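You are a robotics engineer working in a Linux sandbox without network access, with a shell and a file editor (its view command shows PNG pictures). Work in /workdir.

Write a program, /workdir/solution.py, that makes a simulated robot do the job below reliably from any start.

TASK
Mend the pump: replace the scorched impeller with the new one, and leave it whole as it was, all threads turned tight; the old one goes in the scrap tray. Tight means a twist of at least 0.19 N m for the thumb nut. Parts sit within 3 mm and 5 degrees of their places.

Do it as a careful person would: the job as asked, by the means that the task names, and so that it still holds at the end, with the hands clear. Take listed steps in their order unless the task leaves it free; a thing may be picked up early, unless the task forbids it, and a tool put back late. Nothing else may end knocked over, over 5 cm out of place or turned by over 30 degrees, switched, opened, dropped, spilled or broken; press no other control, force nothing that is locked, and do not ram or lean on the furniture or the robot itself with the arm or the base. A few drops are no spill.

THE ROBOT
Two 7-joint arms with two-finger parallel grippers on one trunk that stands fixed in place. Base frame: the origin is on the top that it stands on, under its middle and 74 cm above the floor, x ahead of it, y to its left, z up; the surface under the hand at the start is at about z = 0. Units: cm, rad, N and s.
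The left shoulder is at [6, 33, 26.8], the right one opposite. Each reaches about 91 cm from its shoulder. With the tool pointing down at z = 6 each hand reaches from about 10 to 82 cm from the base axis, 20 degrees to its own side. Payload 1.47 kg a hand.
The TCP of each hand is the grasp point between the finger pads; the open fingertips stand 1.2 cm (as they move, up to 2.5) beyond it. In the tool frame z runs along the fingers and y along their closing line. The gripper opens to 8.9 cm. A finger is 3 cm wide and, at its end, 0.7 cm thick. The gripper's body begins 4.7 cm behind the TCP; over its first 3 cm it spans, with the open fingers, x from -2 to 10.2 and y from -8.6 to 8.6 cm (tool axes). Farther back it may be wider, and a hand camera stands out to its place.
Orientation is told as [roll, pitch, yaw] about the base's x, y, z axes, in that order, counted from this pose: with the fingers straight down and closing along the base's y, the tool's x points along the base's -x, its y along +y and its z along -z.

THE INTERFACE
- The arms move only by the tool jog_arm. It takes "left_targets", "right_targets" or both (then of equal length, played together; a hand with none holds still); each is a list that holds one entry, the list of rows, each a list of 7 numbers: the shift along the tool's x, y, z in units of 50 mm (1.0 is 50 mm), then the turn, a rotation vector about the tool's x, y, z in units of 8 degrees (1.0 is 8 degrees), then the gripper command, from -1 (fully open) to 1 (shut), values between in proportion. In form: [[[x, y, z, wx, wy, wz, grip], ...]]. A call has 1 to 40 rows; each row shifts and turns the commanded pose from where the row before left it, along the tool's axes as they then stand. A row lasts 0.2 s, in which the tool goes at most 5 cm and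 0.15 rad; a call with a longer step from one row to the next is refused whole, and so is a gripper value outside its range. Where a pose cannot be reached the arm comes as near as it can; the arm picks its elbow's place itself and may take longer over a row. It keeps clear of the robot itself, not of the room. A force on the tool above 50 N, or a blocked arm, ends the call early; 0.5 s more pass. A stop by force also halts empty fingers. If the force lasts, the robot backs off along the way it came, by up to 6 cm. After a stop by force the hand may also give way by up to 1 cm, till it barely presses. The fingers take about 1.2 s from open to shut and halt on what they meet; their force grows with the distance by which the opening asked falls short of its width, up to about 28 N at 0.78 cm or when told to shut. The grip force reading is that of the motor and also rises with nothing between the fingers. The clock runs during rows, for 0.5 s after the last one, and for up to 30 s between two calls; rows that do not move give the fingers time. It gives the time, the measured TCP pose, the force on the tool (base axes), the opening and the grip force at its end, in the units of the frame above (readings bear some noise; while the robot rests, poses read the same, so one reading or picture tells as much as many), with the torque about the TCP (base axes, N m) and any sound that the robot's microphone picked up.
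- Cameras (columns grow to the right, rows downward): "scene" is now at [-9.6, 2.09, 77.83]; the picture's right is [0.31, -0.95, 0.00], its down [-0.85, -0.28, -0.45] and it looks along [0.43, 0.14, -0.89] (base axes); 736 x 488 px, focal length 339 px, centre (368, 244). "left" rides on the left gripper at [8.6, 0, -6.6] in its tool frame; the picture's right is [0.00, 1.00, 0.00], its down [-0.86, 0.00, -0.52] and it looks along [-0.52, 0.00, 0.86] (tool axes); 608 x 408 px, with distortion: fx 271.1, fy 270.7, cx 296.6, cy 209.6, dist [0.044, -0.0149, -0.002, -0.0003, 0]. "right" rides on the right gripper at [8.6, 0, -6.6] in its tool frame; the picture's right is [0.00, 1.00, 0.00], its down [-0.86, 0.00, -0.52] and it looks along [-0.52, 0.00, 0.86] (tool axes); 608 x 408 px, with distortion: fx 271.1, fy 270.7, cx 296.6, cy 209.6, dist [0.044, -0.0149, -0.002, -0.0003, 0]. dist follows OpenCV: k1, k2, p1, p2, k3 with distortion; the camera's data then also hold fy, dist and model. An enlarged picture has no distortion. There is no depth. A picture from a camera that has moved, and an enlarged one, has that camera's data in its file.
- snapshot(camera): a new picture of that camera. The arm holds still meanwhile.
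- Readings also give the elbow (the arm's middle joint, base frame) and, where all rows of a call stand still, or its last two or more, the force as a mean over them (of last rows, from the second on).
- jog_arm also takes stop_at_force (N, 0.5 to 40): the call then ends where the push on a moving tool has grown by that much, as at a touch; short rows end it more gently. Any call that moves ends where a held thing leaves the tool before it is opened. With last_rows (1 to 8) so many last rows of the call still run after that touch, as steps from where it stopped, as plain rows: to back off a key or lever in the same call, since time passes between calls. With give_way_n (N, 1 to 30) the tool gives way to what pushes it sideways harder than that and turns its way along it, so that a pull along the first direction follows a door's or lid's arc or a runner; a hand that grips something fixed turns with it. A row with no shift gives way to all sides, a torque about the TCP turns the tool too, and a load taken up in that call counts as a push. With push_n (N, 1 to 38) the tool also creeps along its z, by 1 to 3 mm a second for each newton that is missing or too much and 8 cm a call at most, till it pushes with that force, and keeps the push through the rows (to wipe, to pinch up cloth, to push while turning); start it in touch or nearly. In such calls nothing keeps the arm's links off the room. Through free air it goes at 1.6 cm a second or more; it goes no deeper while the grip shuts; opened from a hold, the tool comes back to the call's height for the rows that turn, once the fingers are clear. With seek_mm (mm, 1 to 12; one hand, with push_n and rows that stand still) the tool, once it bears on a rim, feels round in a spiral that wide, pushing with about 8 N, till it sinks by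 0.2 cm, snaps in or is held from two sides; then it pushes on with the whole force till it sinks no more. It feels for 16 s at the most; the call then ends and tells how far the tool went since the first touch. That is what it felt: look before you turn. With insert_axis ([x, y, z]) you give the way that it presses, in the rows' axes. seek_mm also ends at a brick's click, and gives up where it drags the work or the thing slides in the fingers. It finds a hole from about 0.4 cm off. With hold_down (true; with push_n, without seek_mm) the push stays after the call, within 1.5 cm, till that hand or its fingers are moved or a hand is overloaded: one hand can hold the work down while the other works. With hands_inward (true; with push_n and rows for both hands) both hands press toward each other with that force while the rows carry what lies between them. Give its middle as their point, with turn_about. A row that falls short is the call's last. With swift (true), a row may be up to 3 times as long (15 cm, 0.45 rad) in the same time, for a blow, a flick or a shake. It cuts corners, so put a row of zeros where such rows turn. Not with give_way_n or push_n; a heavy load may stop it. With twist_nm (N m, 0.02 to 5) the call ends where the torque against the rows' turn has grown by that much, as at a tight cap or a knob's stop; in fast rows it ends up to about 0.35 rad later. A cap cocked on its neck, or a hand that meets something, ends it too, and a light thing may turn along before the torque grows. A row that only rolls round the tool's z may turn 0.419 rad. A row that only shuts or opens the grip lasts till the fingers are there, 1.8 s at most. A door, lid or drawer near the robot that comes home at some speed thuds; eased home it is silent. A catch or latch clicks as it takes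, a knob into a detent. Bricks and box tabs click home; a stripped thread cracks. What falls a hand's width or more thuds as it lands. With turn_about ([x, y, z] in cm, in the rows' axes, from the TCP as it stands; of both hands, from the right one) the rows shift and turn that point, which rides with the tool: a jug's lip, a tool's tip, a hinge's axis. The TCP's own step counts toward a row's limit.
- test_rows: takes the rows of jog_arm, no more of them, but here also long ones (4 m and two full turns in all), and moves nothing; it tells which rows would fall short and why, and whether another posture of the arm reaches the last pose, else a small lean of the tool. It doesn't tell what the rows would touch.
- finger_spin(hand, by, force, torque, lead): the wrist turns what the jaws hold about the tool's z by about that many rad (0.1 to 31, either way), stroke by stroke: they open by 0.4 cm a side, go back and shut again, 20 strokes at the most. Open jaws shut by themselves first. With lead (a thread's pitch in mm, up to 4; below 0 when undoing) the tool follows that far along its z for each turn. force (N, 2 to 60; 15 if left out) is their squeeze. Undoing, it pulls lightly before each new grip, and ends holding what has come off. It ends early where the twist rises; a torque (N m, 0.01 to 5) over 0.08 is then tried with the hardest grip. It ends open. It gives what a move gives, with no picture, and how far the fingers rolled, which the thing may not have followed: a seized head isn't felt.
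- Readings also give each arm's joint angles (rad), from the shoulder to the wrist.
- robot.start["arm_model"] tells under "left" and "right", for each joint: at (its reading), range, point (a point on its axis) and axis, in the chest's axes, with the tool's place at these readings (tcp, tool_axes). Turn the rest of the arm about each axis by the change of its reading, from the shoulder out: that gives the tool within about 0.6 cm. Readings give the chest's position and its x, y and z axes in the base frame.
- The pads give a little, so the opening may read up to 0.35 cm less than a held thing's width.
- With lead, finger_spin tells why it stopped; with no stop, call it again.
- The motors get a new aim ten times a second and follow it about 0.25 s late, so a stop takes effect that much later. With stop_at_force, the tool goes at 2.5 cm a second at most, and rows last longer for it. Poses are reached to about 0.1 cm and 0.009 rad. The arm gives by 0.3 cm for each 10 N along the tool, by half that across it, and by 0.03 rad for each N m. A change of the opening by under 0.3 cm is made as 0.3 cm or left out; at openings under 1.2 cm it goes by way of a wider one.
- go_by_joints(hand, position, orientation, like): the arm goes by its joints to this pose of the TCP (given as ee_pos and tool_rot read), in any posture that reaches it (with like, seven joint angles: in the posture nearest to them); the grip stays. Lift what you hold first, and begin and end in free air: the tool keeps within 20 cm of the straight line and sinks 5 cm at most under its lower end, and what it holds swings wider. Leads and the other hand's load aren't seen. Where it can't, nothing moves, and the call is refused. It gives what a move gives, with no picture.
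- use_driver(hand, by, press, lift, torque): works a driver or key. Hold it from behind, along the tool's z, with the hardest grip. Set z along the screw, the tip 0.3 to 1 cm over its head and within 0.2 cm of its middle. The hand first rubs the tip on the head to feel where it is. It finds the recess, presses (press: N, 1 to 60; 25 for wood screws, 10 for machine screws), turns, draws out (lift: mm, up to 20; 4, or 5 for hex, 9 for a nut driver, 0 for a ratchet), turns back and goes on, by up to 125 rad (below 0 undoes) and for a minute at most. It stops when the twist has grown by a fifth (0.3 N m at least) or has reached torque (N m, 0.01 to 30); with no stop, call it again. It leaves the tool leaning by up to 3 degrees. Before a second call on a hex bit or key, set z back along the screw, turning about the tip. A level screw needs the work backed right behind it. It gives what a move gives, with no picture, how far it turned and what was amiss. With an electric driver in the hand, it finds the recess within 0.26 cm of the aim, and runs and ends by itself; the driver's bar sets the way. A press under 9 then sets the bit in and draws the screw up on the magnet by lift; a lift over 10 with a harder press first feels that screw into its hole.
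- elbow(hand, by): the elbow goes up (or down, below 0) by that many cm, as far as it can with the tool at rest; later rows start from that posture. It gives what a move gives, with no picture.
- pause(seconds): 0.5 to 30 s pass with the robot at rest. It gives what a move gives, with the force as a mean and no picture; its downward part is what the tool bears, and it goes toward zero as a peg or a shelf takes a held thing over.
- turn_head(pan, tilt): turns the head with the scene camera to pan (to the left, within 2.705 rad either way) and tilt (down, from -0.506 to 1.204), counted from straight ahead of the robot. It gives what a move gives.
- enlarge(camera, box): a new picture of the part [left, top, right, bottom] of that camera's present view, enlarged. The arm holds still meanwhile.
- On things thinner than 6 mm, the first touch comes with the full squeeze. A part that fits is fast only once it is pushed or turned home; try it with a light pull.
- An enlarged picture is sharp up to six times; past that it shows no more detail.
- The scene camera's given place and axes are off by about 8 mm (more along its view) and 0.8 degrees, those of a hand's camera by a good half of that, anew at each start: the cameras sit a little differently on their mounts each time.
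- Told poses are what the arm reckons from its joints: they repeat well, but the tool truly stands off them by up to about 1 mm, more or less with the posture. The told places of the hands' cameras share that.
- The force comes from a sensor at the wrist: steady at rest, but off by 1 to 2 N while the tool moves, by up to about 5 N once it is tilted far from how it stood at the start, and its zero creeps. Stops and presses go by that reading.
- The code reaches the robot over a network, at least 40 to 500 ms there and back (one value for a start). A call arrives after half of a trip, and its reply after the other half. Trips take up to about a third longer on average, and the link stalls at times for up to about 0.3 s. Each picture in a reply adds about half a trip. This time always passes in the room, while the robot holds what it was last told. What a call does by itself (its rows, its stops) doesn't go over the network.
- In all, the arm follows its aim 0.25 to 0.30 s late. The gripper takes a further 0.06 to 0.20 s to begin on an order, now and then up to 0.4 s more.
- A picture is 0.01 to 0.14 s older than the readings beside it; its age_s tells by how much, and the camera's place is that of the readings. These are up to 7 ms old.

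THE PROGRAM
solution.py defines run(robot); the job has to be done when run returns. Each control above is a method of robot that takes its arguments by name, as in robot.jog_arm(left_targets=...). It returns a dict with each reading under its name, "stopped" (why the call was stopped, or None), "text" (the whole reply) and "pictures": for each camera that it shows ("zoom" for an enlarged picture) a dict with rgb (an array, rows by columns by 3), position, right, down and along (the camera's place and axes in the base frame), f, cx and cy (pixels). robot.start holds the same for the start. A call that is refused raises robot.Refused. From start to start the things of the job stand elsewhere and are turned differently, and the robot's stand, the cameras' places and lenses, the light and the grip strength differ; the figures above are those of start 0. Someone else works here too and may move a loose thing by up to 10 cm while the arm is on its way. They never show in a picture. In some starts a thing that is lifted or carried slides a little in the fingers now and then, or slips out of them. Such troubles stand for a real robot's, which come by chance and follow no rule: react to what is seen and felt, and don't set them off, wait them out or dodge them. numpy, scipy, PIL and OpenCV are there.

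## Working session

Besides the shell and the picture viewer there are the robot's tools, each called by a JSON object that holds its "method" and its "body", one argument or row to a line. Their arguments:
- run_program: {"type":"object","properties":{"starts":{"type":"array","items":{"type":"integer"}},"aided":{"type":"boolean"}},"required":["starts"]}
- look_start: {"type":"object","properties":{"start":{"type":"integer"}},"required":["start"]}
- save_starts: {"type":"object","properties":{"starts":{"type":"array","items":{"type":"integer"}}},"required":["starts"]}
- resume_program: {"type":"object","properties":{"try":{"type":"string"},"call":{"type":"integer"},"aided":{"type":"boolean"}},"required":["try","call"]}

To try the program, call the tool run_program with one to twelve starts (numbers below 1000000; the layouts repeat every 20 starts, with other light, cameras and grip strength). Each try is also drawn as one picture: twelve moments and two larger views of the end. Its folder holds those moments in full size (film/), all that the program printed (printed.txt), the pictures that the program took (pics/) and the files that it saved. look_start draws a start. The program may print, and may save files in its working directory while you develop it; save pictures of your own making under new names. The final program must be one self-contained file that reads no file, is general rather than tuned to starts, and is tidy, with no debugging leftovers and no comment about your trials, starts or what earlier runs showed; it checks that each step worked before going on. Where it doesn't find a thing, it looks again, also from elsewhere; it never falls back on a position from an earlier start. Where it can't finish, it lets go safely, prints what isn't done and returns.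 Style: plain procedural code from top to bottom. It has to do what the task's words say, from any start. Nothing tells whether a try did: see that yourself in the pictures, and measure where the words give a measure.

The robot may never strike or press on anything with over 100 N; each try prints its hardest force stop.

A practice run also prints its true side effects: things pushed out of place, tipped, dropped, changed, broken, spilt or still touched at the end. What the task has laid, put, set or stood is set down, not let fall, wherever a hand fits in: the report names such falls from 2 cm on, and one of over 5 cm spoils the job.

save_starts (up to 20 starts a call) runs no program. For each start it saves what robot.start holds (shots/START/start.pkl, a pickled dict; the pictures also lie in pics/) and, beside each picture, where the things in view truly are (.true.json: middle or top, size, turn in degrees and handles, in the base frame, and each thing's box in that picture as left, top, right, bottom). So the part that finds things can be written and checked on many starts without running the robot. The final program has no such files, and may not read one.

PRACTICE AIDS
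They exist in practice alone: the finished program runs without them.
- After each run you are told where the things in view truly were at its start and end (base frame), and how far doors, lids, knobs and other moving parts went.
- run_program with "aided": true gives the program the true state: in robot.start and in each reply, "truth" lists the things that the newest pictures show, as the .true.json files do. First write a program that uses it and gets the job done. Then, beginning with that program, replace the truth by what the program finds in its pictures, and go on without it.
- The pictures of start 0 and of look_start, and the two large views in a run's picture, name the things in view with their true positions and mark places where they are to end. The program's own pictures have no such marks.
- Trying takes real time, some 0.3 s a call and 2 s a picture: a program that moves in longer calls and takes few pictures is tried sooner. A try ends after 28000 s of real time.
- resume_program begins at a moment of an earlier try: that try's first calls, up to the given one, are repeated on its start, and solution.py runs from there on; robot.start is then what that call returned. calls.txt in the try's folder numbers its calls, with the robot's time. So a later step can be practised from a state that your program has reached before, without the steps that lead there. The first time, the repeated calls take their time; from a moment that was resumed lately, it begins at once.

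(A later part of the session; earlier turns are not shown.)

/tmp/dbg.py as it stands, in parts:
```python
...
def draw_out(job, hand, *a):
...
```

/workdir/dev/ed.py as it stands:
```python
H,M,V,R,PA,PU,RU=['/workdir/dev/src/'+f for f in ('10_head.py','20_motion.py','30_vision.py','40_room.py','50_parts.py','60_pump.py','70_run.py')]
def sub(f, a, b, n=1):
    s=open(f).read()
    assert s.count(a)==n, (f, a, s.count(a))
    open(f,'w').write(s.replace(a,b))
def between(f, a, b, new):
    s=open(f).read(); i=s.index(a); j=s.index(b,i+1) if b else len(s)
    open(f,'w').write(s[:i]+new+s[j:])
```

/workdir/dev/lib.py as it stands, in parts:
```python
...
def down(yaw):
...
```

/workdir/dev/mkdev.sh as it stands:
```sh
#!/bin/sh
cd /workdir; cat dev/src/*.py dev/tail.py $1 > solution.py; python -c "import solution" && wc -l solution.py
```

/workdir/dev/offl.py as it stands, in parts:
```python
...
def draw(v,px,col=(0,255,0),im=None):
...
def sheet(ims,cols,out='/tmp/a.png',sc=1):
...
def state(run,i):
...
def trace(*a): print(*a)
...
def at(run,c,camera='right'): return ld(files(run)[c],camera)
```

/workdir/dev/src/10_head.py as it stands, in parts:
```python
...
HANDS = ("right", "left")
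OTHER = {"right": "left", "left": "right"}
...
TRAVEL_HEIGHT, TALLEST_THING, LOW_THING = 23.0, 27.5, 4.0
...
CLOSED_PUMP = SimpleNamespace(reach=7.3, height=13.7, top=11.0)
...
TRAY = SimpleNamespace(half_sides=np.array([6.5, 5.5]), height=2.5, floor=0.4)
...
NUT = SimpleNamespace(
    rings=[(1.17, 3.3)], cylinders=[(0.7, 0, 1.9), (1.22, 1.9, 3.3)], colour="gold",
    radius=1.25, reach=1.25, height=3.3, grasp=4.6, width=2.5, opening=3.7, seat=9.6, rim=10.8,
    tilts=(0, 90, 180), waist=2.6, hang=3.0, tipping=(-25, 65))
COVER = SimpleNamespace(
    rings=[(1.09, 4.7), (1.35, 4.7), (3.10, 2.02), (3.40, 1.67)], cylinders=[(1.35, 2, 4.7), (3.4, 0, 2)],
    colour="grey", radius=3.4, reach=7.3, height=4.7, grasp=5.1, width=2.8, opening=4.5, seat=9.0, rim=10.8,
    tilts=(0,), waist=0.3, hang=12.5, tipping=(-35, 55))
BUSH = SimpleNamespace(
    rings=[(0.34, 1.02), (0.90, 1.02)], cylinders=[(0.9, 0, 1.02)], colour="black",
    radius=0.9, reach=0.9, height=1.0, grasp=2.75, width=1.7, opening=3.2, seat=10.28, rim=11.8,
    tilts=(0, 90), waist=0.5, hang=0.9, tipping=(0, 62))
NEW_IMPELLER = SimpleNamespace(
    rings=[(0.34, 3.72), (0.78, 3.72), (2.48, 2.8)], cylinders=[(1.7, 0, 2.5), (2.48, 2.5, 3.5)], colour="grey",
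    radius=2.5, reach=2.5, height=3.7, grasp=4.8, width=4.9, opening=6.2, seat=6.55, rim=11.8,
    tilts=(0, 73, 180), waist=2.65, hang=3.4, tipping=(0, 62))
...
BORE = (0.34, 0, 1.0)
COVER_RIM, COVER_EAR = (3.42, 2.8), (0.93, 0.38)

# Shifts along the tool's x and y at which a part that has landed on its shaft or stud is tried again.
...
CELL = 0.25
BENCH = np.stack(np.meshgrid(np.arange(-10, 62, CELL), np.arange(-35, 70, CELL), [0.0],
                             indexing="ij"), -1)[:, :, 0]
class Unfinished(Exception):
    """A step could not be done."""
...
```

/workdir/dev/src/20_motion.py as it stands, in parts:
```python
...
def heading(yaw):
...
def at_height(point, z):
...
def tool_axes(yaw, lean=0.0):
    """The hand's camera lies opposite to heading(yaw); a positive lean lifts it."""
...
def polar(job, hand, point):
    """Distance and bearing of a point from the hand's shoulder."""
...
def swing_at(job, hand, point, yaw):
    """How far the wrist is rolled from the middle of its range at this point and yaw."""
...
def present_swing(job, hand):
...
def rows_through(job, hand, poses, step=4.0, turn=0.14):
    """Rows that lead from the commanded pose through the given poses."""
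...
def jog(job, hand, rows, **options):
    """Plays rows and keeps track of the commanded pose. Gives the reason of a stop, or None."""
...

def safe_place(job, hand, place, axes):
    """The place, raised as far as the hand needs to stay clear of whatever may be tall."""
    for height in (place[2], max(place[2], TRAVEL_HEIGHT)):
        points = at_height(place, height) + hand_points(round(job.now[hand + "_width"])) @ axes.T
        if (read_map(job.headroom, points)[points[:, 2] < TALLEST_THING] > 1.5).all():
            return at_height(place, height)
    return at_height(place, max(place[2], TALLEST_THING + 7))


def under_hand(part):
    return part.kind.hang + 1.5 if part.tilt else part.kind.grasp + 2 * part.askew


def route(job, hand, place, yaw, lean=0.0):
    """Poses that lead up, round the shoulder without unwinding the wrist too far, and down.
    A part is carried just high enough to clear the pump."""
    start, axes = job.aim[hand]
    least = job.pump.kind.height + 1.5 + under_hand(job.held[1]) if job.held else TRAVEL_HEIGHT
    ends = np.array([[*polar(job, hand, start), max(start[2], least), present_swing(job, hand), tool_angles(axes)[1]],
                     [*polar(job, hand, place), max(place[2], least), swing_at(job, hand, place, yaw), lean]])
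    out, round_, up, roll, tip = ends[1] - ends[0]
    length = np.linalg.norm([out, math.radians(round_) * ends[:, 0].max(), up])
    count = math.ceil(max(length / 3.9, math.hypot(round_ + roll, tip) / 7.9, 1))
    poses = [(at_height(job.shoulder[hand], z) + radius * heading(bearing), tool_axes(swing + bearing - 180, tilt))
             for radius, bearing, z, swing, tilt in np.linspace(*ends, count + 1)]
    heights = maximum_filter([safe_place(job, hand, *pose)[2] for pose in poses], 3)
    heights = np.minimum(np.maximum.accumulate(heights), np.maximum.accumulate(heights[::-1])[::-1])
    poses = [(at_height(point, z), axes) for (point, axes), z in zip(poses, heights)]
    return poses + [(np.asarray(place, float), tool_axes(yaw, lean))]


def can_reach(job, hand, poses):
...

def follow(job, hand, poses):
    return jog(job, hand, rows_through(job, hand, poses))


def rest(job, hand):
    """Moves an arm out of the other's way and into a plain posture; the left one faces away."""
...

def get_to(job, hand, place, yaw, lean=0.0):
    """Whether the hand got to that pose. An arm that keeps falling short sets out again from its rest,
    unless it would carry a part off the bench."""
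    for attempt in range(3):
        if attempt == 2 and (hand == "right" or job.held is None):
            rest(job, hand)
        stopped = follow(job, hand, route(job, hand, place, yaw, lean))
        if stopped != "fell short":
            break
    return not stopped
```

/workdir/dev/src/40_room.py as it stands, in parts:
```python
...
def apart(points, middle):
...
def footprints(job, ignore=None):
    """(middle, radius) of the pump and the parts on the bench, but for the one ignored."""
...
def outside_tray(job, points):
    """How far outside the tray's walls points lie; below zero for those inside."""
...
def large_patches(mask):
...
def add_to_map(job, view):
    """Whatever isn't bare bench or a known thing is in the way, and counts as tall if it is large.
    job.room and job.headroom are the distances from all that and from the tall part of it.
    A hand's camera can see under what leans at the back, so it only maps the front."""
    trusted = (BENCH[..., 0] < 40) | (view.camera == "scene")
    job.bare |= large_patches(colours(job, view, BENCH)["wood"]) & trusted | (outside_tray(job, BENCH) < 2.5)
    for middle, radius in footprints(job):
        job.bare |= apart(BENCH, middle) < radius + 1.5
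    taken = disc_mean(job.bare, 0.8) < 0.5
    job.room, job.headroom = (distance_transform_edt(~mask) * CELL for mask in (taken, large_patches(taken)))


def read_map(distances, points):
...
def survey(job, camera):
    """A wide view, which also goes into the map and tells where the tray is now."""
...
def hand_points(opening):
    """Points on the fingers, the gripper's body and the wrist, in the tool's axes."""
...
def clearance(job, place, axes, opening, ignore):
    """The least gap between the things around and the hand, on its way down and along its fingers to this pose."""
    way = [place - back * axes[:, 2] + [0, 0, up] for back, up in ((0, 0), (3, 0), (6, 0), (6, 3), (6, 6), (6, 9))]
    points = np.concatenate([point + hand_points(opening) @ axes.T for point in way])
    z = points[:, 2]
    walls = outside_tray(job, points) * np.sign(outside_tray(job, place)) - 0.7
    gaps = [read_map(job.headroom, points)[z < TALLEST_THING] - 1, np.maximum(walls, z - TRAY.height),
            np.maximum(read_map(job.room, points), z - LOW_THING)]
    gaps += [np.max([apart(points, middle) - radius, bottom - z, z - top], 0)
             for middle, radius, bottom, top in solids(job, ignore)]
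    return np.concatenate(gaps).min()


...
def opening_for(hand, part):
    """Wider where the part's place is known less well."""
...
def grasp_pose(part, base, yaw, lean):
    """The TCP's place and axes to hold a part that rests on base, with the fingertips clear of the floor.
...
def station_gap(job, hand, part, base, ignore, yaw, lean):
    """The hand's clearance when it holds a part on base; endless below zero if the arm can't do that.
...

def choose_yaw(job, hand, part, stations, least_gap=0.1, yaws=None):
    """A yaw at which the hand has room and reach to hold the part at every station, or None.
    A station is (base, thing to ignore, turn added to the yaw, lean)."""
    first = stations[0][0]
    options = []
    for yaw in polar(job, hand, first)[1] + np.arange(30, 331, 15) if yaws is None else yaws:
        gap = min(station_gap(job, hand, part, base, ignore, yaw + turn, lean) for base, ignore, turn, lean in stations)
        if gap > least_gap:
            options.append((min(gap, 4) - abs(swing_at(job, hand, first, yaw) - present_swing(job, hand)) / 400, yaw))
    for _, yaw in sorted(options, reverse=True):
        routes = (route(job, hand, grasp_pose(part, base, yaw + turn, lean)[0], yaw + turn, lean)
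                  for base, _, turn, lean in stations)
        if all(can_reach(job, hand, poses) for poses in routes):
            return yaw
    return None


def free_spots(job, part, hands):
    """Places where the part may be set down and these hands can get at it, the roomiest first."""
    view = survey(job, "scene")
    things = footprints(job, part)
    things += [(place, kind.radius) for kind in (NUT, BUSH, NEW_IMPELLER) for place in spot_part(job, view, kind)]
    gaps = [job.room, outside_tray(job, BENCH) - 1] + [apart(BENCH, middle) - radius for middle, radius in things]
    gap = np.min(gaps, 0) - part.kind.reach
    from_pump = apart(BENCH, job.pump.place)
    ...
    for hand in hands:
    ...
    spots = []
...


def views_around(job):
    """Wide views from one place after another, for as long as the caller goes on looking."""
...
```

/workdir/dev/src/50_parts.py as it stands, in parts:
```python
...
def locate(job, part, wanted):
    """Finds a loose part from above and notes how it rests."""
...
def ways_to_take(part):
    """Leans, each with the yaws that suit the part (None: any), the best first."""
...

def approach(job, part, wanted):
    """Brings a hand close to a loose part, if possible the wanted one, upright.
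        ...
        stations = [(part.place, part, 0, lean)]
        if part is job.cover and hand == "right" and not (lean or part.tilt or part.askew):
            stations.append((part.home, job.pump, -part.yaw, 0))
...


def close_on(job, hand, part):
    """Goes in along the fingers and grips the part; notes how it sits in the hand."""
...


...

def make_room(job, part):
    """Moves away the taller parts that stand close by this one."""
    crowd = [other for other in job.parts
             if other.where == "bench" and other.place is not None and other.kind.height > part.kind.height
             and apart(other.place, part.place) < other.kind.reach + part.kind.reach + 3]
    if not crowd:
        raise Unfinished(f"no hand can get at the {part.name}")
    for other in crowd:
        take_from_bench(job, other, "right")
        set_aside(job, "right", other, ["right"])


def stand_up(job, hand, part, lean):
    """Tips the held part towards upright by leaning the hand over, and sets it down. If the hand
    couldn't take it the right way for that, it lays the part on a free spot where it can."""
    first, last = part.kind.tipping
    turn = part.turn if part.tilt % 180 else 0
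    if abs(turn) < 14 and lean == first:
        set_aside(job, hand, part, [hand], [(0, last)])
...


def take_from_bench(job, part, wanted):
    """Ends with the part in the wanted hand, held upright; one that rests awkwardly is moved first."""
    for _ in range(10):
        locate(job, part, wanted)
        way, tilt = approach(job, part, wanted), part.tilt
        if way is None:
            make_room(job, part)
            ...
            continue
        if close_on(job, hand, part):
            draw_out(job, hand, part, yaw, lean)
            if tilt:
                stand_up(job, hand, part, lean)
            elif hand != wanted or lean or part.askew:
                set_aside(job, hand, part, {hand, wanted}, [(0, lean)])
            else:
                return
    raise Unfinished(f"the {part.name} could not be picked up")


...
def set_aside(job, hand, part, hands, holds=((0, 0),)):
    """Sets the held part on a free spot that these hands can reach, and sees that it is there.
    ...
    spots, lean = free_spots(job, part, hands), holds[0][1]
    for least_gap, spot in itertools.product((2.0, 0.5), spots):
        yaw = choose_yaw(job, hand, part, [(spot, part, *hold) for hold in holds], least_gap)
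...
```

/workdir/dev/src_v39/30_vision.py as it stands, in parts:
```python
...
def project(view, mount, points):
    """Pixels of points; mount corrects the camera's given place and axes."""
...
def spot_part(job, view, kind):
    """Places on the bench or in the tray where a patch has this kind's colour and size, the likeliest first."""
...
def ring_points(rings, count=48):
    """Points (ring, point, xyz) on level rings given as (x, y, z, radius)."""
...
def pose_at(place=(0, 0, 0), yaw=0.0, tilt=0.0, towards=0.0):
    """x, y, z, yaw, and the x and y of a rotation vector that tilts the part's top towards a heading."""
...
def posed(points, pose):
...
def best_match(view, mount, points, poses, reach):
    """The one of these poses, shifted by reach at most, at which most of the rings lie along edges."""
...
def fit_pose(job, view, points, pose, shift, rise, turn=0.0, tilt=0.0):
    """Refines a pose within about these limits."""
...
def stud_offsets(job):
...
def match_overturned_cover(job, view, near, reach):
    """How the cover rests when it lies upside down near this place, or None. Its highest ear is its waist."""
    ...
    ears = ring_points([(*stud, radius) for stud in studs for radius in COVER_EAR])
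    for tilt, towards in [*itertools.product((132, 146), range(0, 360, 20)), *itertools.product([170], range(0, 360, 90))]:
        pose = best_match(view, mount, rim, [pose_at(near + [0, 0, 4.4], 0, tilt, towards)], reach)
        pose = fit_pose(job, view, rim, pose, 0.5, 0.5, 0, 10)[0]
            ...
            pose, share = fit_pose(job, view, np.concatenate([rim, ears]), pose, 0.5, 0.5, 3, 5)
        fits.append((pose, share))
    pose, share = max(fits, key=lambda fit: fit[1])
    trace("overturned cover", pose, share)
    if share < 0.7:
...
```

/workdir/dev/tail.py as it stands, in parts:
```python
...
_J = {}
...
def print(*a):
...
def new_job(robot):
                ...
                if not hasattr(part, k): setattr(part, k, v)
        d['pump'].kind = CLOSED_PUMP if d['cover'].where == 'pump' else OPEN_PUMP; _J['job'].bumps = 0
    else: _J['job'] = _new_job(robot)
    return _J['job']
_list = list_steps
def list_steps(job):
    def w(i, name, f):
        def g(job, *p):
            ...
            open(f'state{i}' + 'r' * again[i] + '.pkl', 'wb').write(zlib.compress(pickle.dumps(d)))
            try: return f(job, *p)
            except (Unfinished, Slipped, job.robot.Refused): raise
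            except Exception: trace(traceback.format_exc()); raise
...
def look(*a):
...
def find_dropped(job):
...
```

View /tmp/a.png

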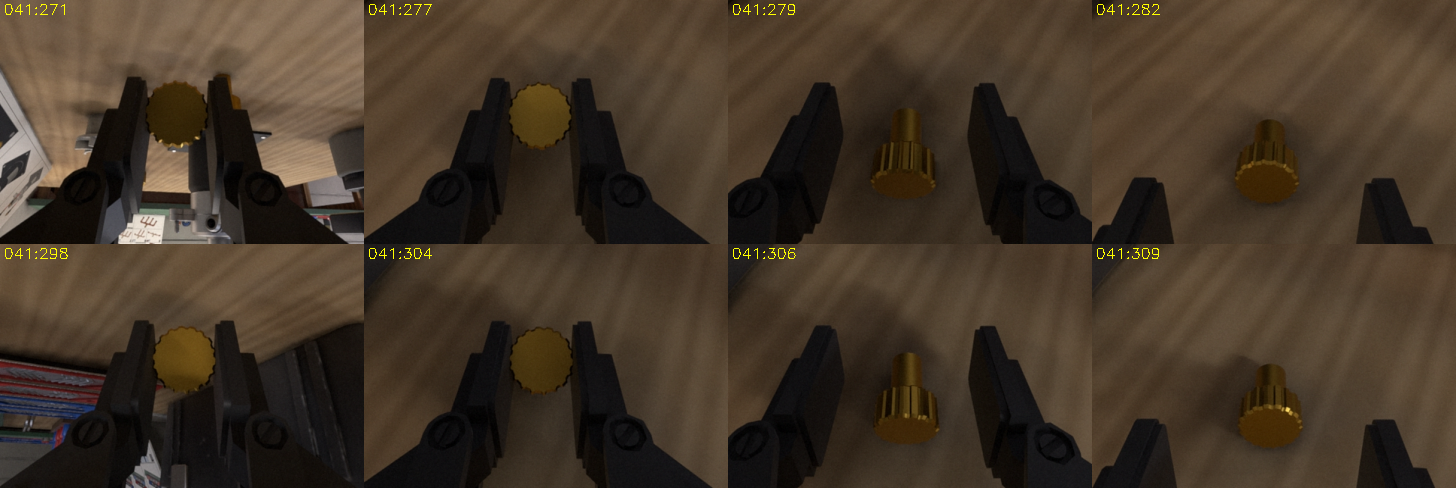

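```bash
cd /workdir; dev/L 040_start404 110 | tac | sed '/SLIP/q' | tac | grep -v ' down \|shape 0.78' | head -30; cat > /tmp/t.py <<'E'
exec(open('/workdir/dev/offl.py').read())
from scipy.spatial import ConvexHull
P=[ring_points([(0,0,0,3.42),(0,0,1.67,3.4),(0,0,2.02,3.1),(0,0,4.7,1.35)],72).reshape(-1,3)]
for a in (0,115,235): P.append(ring_points([(*(5.2*heading(a))[:2],z,0.93) for z in (0,0.5)],24).reshape(-1,3))
u=heading(297); v=heading(27)
P.append(np.array([7.3*u+0.55*(np.cos(t)*v+np.sin(t)*np.array([0,0,1]))+[0,0,1.0] for t in np.linspace(0,6.28,16)]))
P=np.concatenate(P); com=np.array([*(0.25*u)[:2],1.4]); H=ConvexHull(P); seen=[]
for s,e in zip(H.simplices,H.equations):
    q=com-(e[:3]@com+e[3])*e[:3]; A=P[s]
    w=np.linalg.lstsq(np.vstack([A.T,np.ones(3)]),np.r_[q,1],rcond=None)[0]
    if (w>-1e-6).all(): print(round(math.degrees(math.acos(-e[2]))), round(math.degrees(math.atan2(e[1],e[0]))), round(-(e[:3]@com+e[3]),2), 'rim z',round(-e[3],2))
E
python /tmp/t.py
```

```text
[759 1184s] SLIP at [37.48 -0.25 34.5 ] width 6.24
[759 1184s] PRINT The new impeller has slipped out of the hand.
[765 1188s] sight new impeller [35.47 -1.41 0. 0. ] 0.01 0.0
[770 1191s] sight new impeller [43.02 7.8 0. -0. ] 0.16 0.62
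[774 1196s] sight new impeller [ 51.79 -28.18 -0. 0. ] 0.13 0.89
[778 1199s] sight new impeller [ 31.91 -30.67 -0. 0. ] 0.36 0.96
[783 1204s] sight new impeller [44.34 7.59 -0. 0. ] 0.16 0.62
[787 1207s] sight new impeller [ 6.61 -0.43 -0. 0. ] 0.07 0.0
[791 1210s] sight new impeller [17.92 28. 0. 0. ] 0.39 0.6
[798 1218s] sight new impeller [42.87 5.38 -0. -0. ] 0.14 0.79
[802 1220s] sight new impeller [18.05 17.28 0. 0. ] 0.42 0.15
[806 1223s] sight new impeller [23.92 35.6 0. 0. ] 0.02 0.0
[813 1236s] sight new impeller [43.63 5.26 -0. 0. ] 0.16 0.81
[817 1240s] sight new impeller [ 0.78 5.99 -0. 0. ] 0.03 0.17
[821 1242s] sight new impeller [ 3.74 1.53 -0. 0. ] 0.11 0.72
[828 1253s] sight new impeller [41.24 8.68 -0. 0. ] 0.29 0.47
[832 1256s] sight new impeller [21.98 19.26 -0. 0. ] 0.21 0.46
[836 1258s] sight new impeller [18.11 27.44 0. 0. ] 0.4 0.57
[843 1270s] sight new impeller [-1.49 2.74 0. -0. ] 0.22 0.51
[847 1274s] sight new impeller [28.4 27.2 0. 0. ] 0.44 0.57
[851 1277s] sight new impeller [3.4 1.11 0. 0. ] 0.15 0.04
[862 1310s] sight new impeller [13.98 25.16 -0. 0. ] 0.01 0.0
[866 1312s] sight new impeller [16.59 10.64 0. 0. ] 0.0 0.0
[870 1315s] sight new impeller [27.4 18.35 0. 0. ] 0.38 0.03
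[879 1332s] sight new impeller [38.89 41.82 -0.82 -0. ] 0.26 1.0
[889 1357s] sight new impeller [ 50.92 -26.61 -0. 0. ] 0.15 0.61
[893 1362s] sight new impeller [18.03 18.14 0. 0. ] 0.4 0.47
[898 1366s] sight new impeller [18.33 27.42 -0. -0. ] 0.41 0.57
[906 1378s] sight new impeller [42.93 7.76 0. 0. ] 0.19 0.65
[910 1382s] sight new impeller [ 6.63 -1.44 -0. -0. ] 0.05 0.0
138 -13 3.24 rim z 4.39
152 -68 3.43 rim z 4.78
152 -63 3.43 rim z 4.78
138 -113 3.25 rim z 4.39
124 51 3.05 rim z 3.75
138 12 3.31 rim z 4.39
139 118 3.53 rim z 4.42
152 -57 3.43 rim z 4.78
124 -176 3.05 rim z 3.75
138 -138 3.31 rim z 4.39
0 -180 1.4 rim z 0.0
90 -63 7.05 rim z 7.3
139 112 3.53 rim z 4.42
180 180 3.3 rim z 4.7
```

```bash
cd /workdir/dev; cat > /tmp/e.py <<'E'
from ed import *
sub(H, 'waist=2.6, hang=3.0, tipping=(-25, 65))', 'waist=2.6, hang=3.0, tipping=(-20, 62))')
sub(V, '''    for tilt, towards in [*itertools.product((132, 146), range(0, 360, 20)), *itertools.product([170], range(0, 360, 90))]:
''', '''    tilts = [*itertools.product((124, 138, 152), range(0, 360, 24)), *itertools.product([172], range(0, 360, 90))]
    for tilt, towards in tilts:
''')
sub(V, '''        fits.append((pose, share))
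    pose, share = max(fits, key=lambda fit: fit[1])
    trace("overturned''', '''        sight = (view.origin - pose[:3]) / np.linalg.norm(view.origin - pose[:3])
        facing = sight @ (pose[:3] - posed(np.array([0, 0, 1]), pose))
        fits.append((pose, share * (facing > 0.2 and np.hypot(*pose[4:]) > 110)))
    pose, share = max(fits, key=lambda fit: fit[1])
    trace("overturned''')
between(M, 'def safe_place', 'def under_hand', '''def safe_height(job, hand, place, axes):
    """How high over the place the hand has to be to stay clear of whatever may be tall."""
    for height in np.arange(place[2], TALLEST_THING + 7, 2.5):
        points = at_height(place, height) + hand_points(round(job.now[hand + "_width"])) @ axes.T
        if (read_map(job.headroom, points)[points[:, 2] < TALLEST_THING] > 1.5).all():
            return height
    return max(place[2], TALLEST_THING + 7)


''')
sub(M, '[safe_place(job, hand, *pose)[2] for pose in poses]', '[safe_height(job, hand, *pose) for pose in poses]')
between(M, 'def get_to', '\n\n\n', '''def get_to(job, hand, place, yaw, lean=0.0):
    """Whether the hand got to that pose; close to something tall, it feels its way down. An arm that
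    keeps falling short sets out again from its rest, unless it would carry a part off the bench."""
    guard = {"stop_at_force": 6} if safe_height(job, hand, place, tool_axes(yaw, lean)) > place[2] else {}
    for attempt in range(3):
        if attempt == 2 and (hand == "right" or job.held is None):
            rest(job, hand)
        poses = route(job, hand, place, yaw, lean)
        stopped = follow(job, hand, poses[:-1]) or follow(job, hand, poses[-1:], **guard)
        if stopped != "fell short":
            break
    return not stopped''') if False else None
s = open(M).read()
i = s.index('def get_to')
s = s[:i] + '''def get_to(job, hand, place, yaw, lean=0.0):
    """Whether the hand got to that pose; close to something tall, it feels its way down. An arm that
    keeps falling short sets out again from its rest, unless it would carry a part off the bench."""
    guard = {"stop_at_force": 6} if safe_height(job, hand, place, tool_axes(yaw, lean)) > place[2] else {}
    for attempt in range(3):
        if attempt == 2 and (hand == "right" or job.held is None):
            rest(job, hand)
        poses = route(job, hand, place, yaw, lean)
        stopped = follow(job, hand, poses[:-1]) or follow(job, hand, poses[-1:], **guard)
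        if stopped != "fell short":
            break
    return not stopped


'''
open(M, 'w').write(s)
sub(M, '''def follow(job, hand, poses):
    return jog(job, hand, rows_through(job, hand, poses))''', '''def follow(job, hand, poses, **options):
    return jog(job, hand, rows_through(job, hand, poses), **options)''')
sub(R, '''    job.room, job.headroom = (distance_transform_edt(~mask) * CELL for mask in (taken, large_patches(taken)))
''', '''    job.room, job.headroom = ((distance_transform_edt(~mask) - distance_transform_edt(mask)) * CELL
                              for mask in (taken, large_patches(taken)))
''')
sub(R, '''    """The least gap between the things around and the hand, on its way down and along its fingers to this pose."""''',
'''    """The least gap between the things around and the hand, on its way down and along its fingers to this pose.
    The map takes what leans back for upright, so reaching a little into that counts as a narrow gap."""''')
sub(R, '''    gaps = [read_map(job.headroom, points)[z < TALLEST_THING] - 1, np.maximum(walls, z - TRAY.height),
''', '''    tall = read_map(job.headroom, points)[z < TALLEST_THING]
    gaps = [np.maximum(tall - 1, (tall + 2.5) / 8), np.maximum(walls, z - TRAY.height),
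''')
between(R, 'def free_spots', 'def views_around', '''def spots_between(job, things, kind, hands):
    """Places between these things that suit a part of this kind and these hands, the roomiest first."""
    gaps = [job.room, outside_tray(job, BENCH) - 1] + [apart(BENCH, middle) - radius for middle, radius in things]
    gap = np.min(gaps, 0) - kind.reach
    from_pump = apart(BENCH, job.pump.place)
    from_shoulder = {hand: apart(BENCH, at_height(job.shoulder[hand], 0)) for hand in HANDS}
    headroom = np.min([job.headroom, from_pump - CLOSED_PUMP.reach] + [far - 14 for far in from_shoulder.values()], 0)
    merit = 2 * np.minimum(gap, 5) + np.minimum(headroom, 12) - from_pump / 8
    usable = (gap > 0.5) & (BENCH[..., 0] > 6) & (BENCH[..., 0] < 46)
    for hand in hands:
        usable &= (from_shoulder[hand] > 26) & (from_shoulder[hand] < 66)
    spots = []
    while usable.any() and len(spots) < 50:
        spots.append(BENCH[usable][merit[usable].argmax()])
        usable &= apart(BENCH, spots[-1]) > 4
    return spots


def free_spots(job, part, hands):
    """Places to set the held part down; last of all the one it came from.
    While the cover has yet to come off, the best place for it is kept free."""
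    view = survey(job, "scene")
    things = footprints(job, part)
    things += [(place, kind.radius) for kind in (NUT, BUSH, NEW_IMPELLER) for place in spot_part(job, view, kind)]
    if job.cover.where == job.old.where == "pump":
        things += [(spot, COVER.reach) for spot in spots_between(job, things, COVER, ["right"])[:1]]
    return spots_between(job, things, part.kind, hands) + [part.place] * int(part.place[2] < TRAY.floor)


''')
between(PA, 'def approach', 'def close_on', '''def approach(job, part, wanted, passed_over):
    """Brings a hand close to a loose part, if possible the wanted one, upright and with room to spare.
    It passes over so many ways that seem to do. Gives the hand with its yaw and lean, or None."""
    for least_gap, hand, (lean, yaws) in itertools.product((0.5, 0.1), (wanted, OTHER[wanted]), ways_to_take(part)):
        stations = [(part.place, part, 0, lean)]
        if part is job.cover and hand == "right" and yaws is None and not (lean or part.tilt or part.askew):
            stations.append((part.home, job.pump, -part.yaw, 0))
        if not roomy_yaws(job, hand, part, stations, least_gap, yaws):
            continue
        rest(job, OTHER[hand])
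        if lean:
            rest(job, hand)
        job.opening[hand] = opening_for(hand, part)
        yaw = choose_yaw(job, hand, part, stations, least_gap, yaws)
        passed_over -= yaw is not None
        if yaw is None or passed_over >= 0:
            continue
        place, axes = grasp_pose(part, part.place, yaw, lean)
        if get_to(job, hand, place - 6 * axes[:, 2], yaw, lean):
            trace("approach", hand, yaw, lean, part.tilt, station_gap(job, hand, part, part.place, part, yaw, lean))
            if hand not in job.wood:
                survey(job, hand)
            return hand, yaw, lean
    return None


''')
sub(PA, ' and yaws is None and not (lean', ' and not (lean')
between(R, 'def choose_yaw', 'def spots_between', '''def roomy_yaws(job, hand, part, stations, least_gap, yaws):
    """Those yaws at which the hand has room to hold the part at every station, the best first.
    A station is (base, thing to ignore, turn added to the yaw, lean)."""
    first, options = stations[0][0], []
    for yaw in polar(job, hand, first)[1] + np.arange(30, 331, 15) if yaws is None else yaws:
        gap = min(station_gap(job, hand, part, base, ignore, yaw + turn, lean) for base, ignore, turn, lean in stations)
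        if gap > least_gap:
            options.append((min(gap, 4) - abs(swing_at(job, hand, first, yaw) - present_swing(job, hand)) / 400, yaw))
    return [yaw for _, yaw in sorted(options, reverse=True)]


def choose_yaw(job, hand, part, stations, least_gap=0.1, yaws=None):
    """The best roomy yaw with which the arm reaches every station, or None."""
    for yaw in roomy_yaws(job, hand, part, stations, least_gap, yaws):
        routes = (route(job, hand, grasp_pose(part, base, yaw + turn, lean)[0], yaw + turn, lean)
                  for base, _, turn, lean in stations)
        if all(can_reach(job, hand, poses) for poses in routes):
            return yaw
    return None


''')
between(PA, 'def make_room', 'def stand_up', '''def make_room(job, part):
    """Looks again at the parts close by this one, which may have been knocked away; if they are
    all still there, it moves the taller ones."""
    crowd = [other for other in job.parts if other is not part and other.where == "bench" and other.place is not None
             and apart(other.place, part.place) < other.kind.reach + part.kind.reach + 4]
    for other, place in [(other, other.place) for other in crowd]:
        locate(job, other, "right")
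        if apart(other.place, place) > 1:
            return
    taller = [other for other in crowd if other.kind.height > part.kind.height]
    if not taller:
        raise Unfinished(f"no hand can get at the {part.name}")
    for other in taller:
        take_from_bench(job, other, "right")
        set_aside(job, "right", other, ["right"])


''')
sub(PA, '''    for _ in range(10):
        locate(job, part, wanted)
        way, tilt = approach(job, part, wanted), part.tilt
''', '''    misses = 0
    for _ in range(12):
        locate(job, part, wanted)
        way, tilt = approach(job, part, wanted, max(misses - 1, 0)), part.tilt
''')
sub(PA, '''        if close_on(job, hand, part):
            draw_out(job, hand, part, yaw, lean)
            if tilt:
                stand_up(job, hand, part, lean)
            elif hand != wanted or lean or part.askew:
                set_aside(job, hand, part, {hand, wanted}, [(0, lean)])
            else:
                return
''', '''        misses = 0 if close_on(job, hand, part) else misses + 1
        if misses:
            continue
        draw_out(job, hand, part, yaw, lean)
        if tilt:
            stand_up(job, hand, part, lean)
        elif hand != wanted or lean or part.askew:
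            set_aside(job, hand, part, {hand, wanted}, [(0, lean)])
        else:
            return
''')
sub(PA, 'itertools.product((2.0, 0.5), spots)', 'itertools.product((2.0, 0.5, 0.1), spots)')
E
PYTHONPATH=. python /tmp/e.py; ./mkdev.sh; grep -n "safe_place" src/*.py; cat > /tmp/t.py <<'E'
exec(open('/workdir/dev/offl.py').read())
job=state('040_start408','4r')
for c in (338,370):
    v=at('040_start408',c); t=time.time()
    near=np.array([31.5,-5.5,0]) if c==338 else np.array([-10.1,14.3,0])
    print(match_overturned_cover(job,v,near,4.5), time.time()-t)
E
python /tmp/t.py; dev=; ./L 040_start408 120 | grep -A8 'INJECT cover' | tail -7
```

```text
1646 solution.py
overturned cover [  31.96   -7.13    4.01   43.9  -123.24  -14.31] 0.4609375
None 10.208806276321411
overturned cover [-13.37  17.66   2.9   85.75 118.55  38.5 ] 0.2760416666666667
None 10.089924097061157
[253 452s] PRINT The cover has slipped out of the hand.
[259 456s] sight cover [29.54 3.68 0. 18.46] 0.05 0.0
[259 456s] overturned cover [ 31.29 1.96 4.93 51.26 -0.73 168.91] 0.2
[259 456s] raised cover [ 29.85 7.03 3. -0. -36.8 16.96] 0.22
[264 468s] sight cover [30.63 -5.7 -0. 5.23] 0.26 0.6
[264 468s] overturned cover [ 32.86 -7.52 3.48 177.28 -130.98 -19.8 ] 0.41
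[264 468s] raised cover [30.6 -5.43 4.55 0. 25.84 2.14] 0.52
```

```bash
cd /workdir/dev; cat > /tmp/t.py <<'E'
exec(open('/workdir/dev/offl.py').read())
job=state('040_start408','4r'); mount=job.mount['right']; studs=stud_offsets(job)
rim = ring_points([(0, 0, 0, radius) for radius in COVER_RIM])
ears = ring_points([(*stud, radius) for stud in studs for radius in COVER_EAR])
ims=[]
for c in (264,338):
    v=at('040_start408',c); near=np.array([32.,-6,0]); fits=[]
    for tilt,z in ((112,3.4),(124,3.75),(138,4.4)):
      for towards in range(0,360,15):
        pose = best_match(v, mount, rim, [pose_at(near + [0, 0, z], 0, tilt, towards)], 4)
        pose,s1 = fit_pose(job, v, rim, pose, 0.5, 0.5, 0, 10)
        pose = best_match(v, mount, ears, [pose + pose_at(yaw=yaw) for yaw in range(0, 360, 3)], 0.2)
        for _ in range(2): pose, share = fit_pose(job, v, np.concatenate([rim, ears]), pose, 0.5, 0.5, 3, 5)
        fits.append((share,s1,tilt,towards,pose))
    fits.sort(key=lambda f:-f[0])
    for f in fits[:3]: print(c,f, np.hypot(*f[4][4:]))
    ims.append(draw(v,project(v,mount,posed(np.concatenate([rim,ears]),fits[0][4]))))
sheet(ims,2)
E
python /tmp/t.py
```

```text
264 (np.float64(0.7760416666666666), np.float64(0.8229166666666666), 124, 105, array([  32.19,   -7.21,    3.76,   56.63, -119.86,  -34.31])) 124.67150379509128
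264 (np.float64(0.4921875), np.float64(0.5729166666666666), 112, 135, array([ 35.25,  -6.45,   3.13,  56.2 , -77.56, -82.05])) 112.91197182230762
264 (np.float64(0.484375), np.float64(0.2604166666666667), 112, 165, array([  32.99,   -2.19,    3.45,   80.  ,  -33.86, -103.12])) 108.53994420228567
338 (np.float64(0.7994791666666666), np.float64(0.8958333333333334), 124, 105, array([  32.15,   -7.17,    3.9 ,   56.95, -119.52,  -34.52])) 124.40798164771935
338 (np.float64(0.5104166666666666), np.float64(0.34375), 112, 150, array([ 35.06,  -4.11,   2.75, 290.05, -60.17, -90.18])) 108.41226917472873
338 (np.float64(0.4296875), np.float64(0.4375), 112, 315, array([ 31.99,  -7.06,   4.02, 129.53,  82.45,  69.24])) 107.66480581511487
```

View /tmp/a.png

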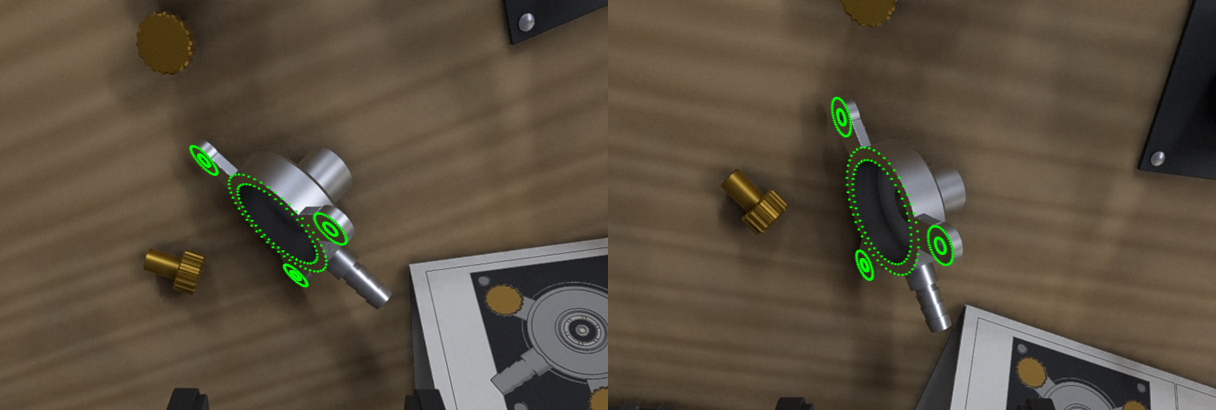

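```bash
cd /workdir/dev; cat > /tmp/e.py <<'E'
from ed import *
sub(V, '''    tilts = [*itertools.product((124, 138, 152), range(0, 360, 24)), *itertools.product([172], range(0, 360, 90))]
    for tilt, towards in tilts:
        pose = best_match(view, mount, rim, [pose_at(near + [0, 0, 4.4], 0, tilt, towards)], reach)
        pose = fit_pose(job, view, rim, pose, 0.5, 0.5, 0, 10)[0]
''', '''    for (tilt, height), side in itertools.product(COVER_OVERTURNED, (0, 120, 240)):
        poses = [pose_at(near + [0, 0, height], 0, tilt, side + turn) for turn in range(0, 120, 8)]
        pose = fit_pose(job, view, rim, best_match(view, mount, rim, poses, reach), 0.5, 0.5, 0, 10)[0]
''')
sub(H, '''COVER_RIM, COVER_EAR = (3.42, 2.8), (0.93, 0.38)
''', '''
# The radii of the round edges on the cover's underside, and that side's tilt and height when it lies overturned.
COVER_RIM, COVER_EAR = (3.42, 2.8), (0.93, 0.38)
COVER_OVERTURNED = [(124, 3.8), (138, 4.4), (152, 4.8), (179, 4.7)]
''')
E
PYTHONPATH=. python /tmp/e.py; ./mkdev.sh; ./L 037_start201 120 | grep -A5 SLIP | head -8;  ./L 038_start408 120 | grep -A5 'INJECT cover' | head -8; ls ../runs/037_start201/*.pkl ../runs/038_start408/*.pkl | xargs -n1 basename | tr '\n' ' '
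```

```text
1648 solution.py
[145 235s] SLIP at [38.79 -3.81 13.69] width 0.0
[145 235s] PRINT The second nut has slipped out of the hand.
[150 239s] sight second nut [38.56 -1.88 0. 0. ] 0.0 0.0
[150 239s] sight second nut down [40.72 -3.13 0. 0. ] 0.0 0.0
[150 239s] shape 0.78 None
[154 242s] sight second nut [34.93 2.77 0. 0. ] 0.21 0.9
--
[187 301s] SLIP at [ 22.35 -11.16 8.34] width 0.0
[251 456s] INJECT cover
[251 456s] SLIP at [31.23 5.45 18.4 ] width 4.03
[251 456s] PRINT The cover has slipped out of the hand.
[256 460s] sight cover [ 28.76 5.33 0. -119.83] 0.27 0.88
[260 463s] sight cover [ 29.78 5.85 -0. 126.81] 0.32 0.82
[262 468s] PRINT Stopped: it found no way there; nothing moved. Not done: take off the cover; take off the thrust bush; 
state0.pkl state1.pkl state2.pkl state2r.pkl state2rr.pkl state3.pkl state4.pkl stateslip145.pkl stateslip187.pkl stateslip287.pkl state0.pkl state1.pkl state2.pkl state2r.pkl state3.pkl state3r.pkl state4.pkl stateslip128.pkl stateslip186.pkl stateslip251.pkl 
```

```bash
cd /workdir; cat > dev/resume.sh <<'E'
#!/bin/sh
# resume.sh rundir state step [until]
cd /workdir; python - "$@" <<'P' > /tmp/res.py
import sys,base64,zlib,pickle
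b=open(f'/workdir/runs/{sys.argv[1]}/state{sys.argv[2]}.pkl','rb').read()
print(f'RESUME=({sys.argv[3]},{base64.b64encode(b)!r})')
if len(sys.argv)>4: print('UNTIL='+sys.argv[4])
print('resume at call',pickle.loads(zlib.decompress(b))['n'],file=sys.stderr)
P
dev/mkdev.sh /tmp/res.py
E
python - <<'E'
s=open('/workdir/dev/tail.py').read()
s=s.replace("            try: return f(job, *p)\n","            try:\n                if job.held and 'RESUME' in globals() and not _J.get('res'): _J['res'] = 1; find_dropped(job)\n                return f(job, *p)\n")
s=s.replace("_J['job'].bumps = 0\n","_J['job'].bumps = 0\n        if 'headroom' not in d: _J['job'].headroom = d['room']\n")
open('/workdir/dev/tail.py','w').write(s)
E
ls runs/040_start408/*slip*; dev/resume.sh 040_start408 slip253 4 5; cat > /tmp/dbg.py <<'E'
_lg = let_go
def peek(job, hand): look(job, hand); look(job, 'scene', job.aim[hand][0], 35)
def let_go(job, hand, part):
    if part.tilt and job.now[hand+'_width'] < 3: peek(job, hand)
    _lg(job, hand, part)
_do = draw_out
def draw_out(job, hand, *a):
    peek(job, hand); _do(job, hand, *a); peek(job, hand)
_lo = lay_over
def lay_over(job, hand, *a):
    peek(job, hand); _lo(job, hand, *a)
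E
cat /tmp/dbg.py >> solution.py
```

```text
runs/040_start408/stateslip128.pkl
runs/040_start408/stateslip187.pkl
runs/040_start408/stateslip253.pkl
1653 solution.pyresume at call 253
```

{"method": "resume_program", "body": {
  "try": "040_start408",
  "call": 253
}}

```text
start 408: the program ran to its end; ended at 591 s after 81 calls; force stops 0; side effects: none; picture: runs/042_start408/film.png
truly, at the start (base frame, cm): new impeller middle [22.1, -0.4, 1.8], turned 117.0 degrees; pump cover middle [24.6, 12.5, 11.4], turned -90.0 degrees; thumb nut middle [28.7, 13.0, 11.3], turned -90.0 degrees; thumb nut middle [21.3, 17.7, 11.3], turned -90.0 degrees; thumb nut middle [20.5, 8.7, 11.3], turned -90.0 degrees; scrap top [28.7, 29.5, 0.4], turned -159.0 degrees; pump leaflet middle [52.9, 16.9, 13.3], turned -104.0 degrees; copper elbow middle [41.5, 60.0, 1.4], turned 130.0 degrees; scrap tray middle [28.7, 29.5, 1.3], turned -159.0 degrees; masking tape middle [61.0, 52.0, 1.3], turned -65.0 degrees
truly, at the end (base frame, cm): new impeller middle [18.9, -5.3, 1.8], turned 161.0 degrees; thrust bush middle [23.5, 13.0, 10.8], turned -91.0 degrees; pump cover middle [5.2, 15.0, 2.4], turned 99.0 degrees; thumb nut middle [22.5, -8.7, 1.7], turned 134.0 degrees; thumb nut middle [33.1, -14.7, 1.2], turned -42.0 degrees; thumb nut middle [15.4, -6.3, 1.7], turned 159.0 degrees; scorched impeller middle [23.5, 13.0, 8.4], turned -90.0 degrees; scrap top [28.7, 29.5, 0.4], turned -159.0 degrees; tool box lid middle [60.4, -36.0, 16.7], turned to -0.0 degrees (shut 0.0, open 105.0); tool box middle [60.5, -36.0, 6.2], turned -88.0 degrees; chiller plate middle [30.5, -41.4, 1.5], turned 0.0 degrees; chiller plate middle [30.5, -49.6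, 1.5], turned 0.0 degrees; plate rest middle [30.5, -53.7, 0.6], turned -90.0 degrees
truly, parts that move: tool box lid turns from 0 (shut) to 105 (open) degrees: -0 at the start, -0 to -0 on the way, -0 at the end
The cover has slipped out of the hand.
The pump is mended and the old impeller lies in the scrap tray.
```

```bash
cd /workdir; dev/L 042 130 | head -50
```

```text
[253 452s] ===== 4 take off the cover tests 0
[253 452s] SLIP at [31.15 5.43 18.4 ] width 4.09
[253 452s] PRINT The cover has slipped out of the hand.
[259 456s] sight cover [ 32.62 6.28 -0. 166.89] 0.1 0.0
[259 456s] overturned cover [ 29.31 1.53 4.54 13.23 -17.3 -118.28] 0.16
[259 456s] raised cover [ 30.34 7.07 1.11 0. -14.63 7.72] 0.22
[264 465s] sight cover [30.51 -5.76 -0. 13.28] 0.26 0.64
[264 465s] overturned cover [ 32.16 -7.21 3.79 57.2 -119.69 -34.73] 0.78
[264 465s] FOUND cover bench [32.16 -7.21 0. ] 125
[268 472s] sight cover [30.64 -5.69 0. 6.24] 0.25 0.64
[268 472s] overturned cover [ 32.19 -7.18 3.78 56.97 -119.72 -34.67] 0.8
[274 490s] approach right 282.9 -35 125 0.39
[277 496s] grip cover None 1.71
[290 524s] set down cover -3.42 6.78
[293 526s] lay over [ 30.88 -26.29 8.68] [1.5, 2.4, 10.2] None
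[294 528s] lay over [ 30.54 -25.64 7.86] [-0.5, 1.4, 6.0] None
[295 529s] lay over [ 30.25 -25.06 6.97] [-0.1, 0.9, 2.8] None
[296 530s] lay over [ 29.98 -24.55 6.03] [-0.5, 0.7, 2.5] None
[297 532s] lay over [ 29.76 -24.11 5.05] [-0.4, 0.1, 1.5] None
[298 533s] lay over [ 29.58 -23.76 4.02] [-0.3, -0.5, 1.1] None
[299 535s] lay over [ 29.44 -23.48 2.96] [-1.2, 1.2, 4.9] None
[309 550s] sight cover [ 32.05 -28.96 -0. -116.92] 0.78 0.61
[313 555s] approach right 278.81 0 0 10.0
[314 555s] sight cover [ 32.01 -28.93 -0. -117.65] 0.84 0.53
[317 562s] grip cover None 2.87
[329 580s] set down cover -0.01 2.69
[332 583s] sight cover [ 6.35 14.82 -0. -171.75] 0.77 0.42
[332 583s] PRINT The pump is mended and the old impeller lies in the scrap tray.
```

```bash
cd /workdir; python dev/pics.py 5 0.5 042:278,279,282,283,291,292,300,301,309,332
```

```text
(no output)
```

View /tmp/a.png

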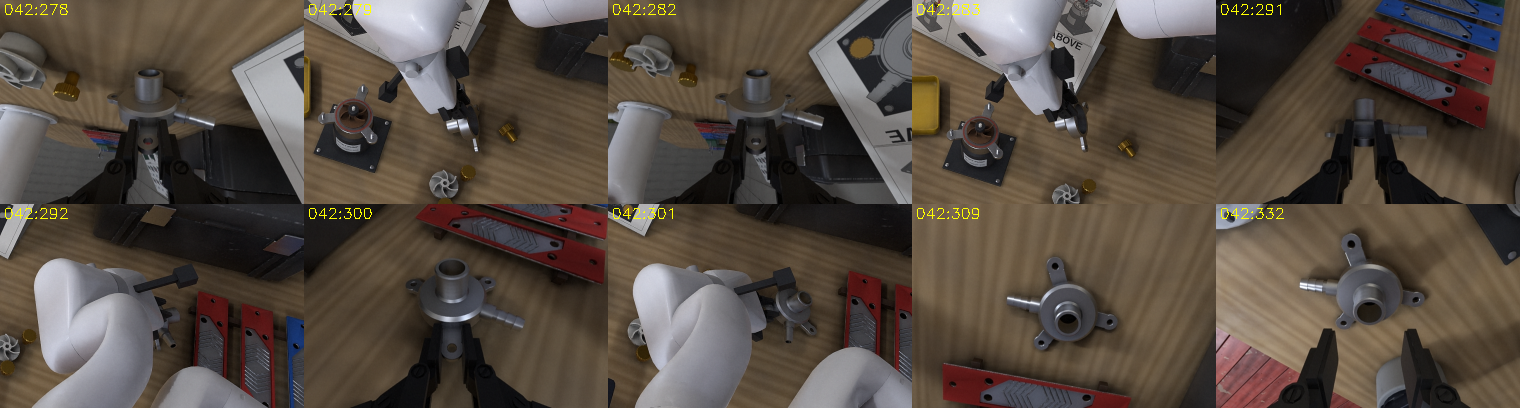

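```bash
cd /workdir; dev/mkdev.sh /tmp/x.py
```

```text
1672 solution.py
```

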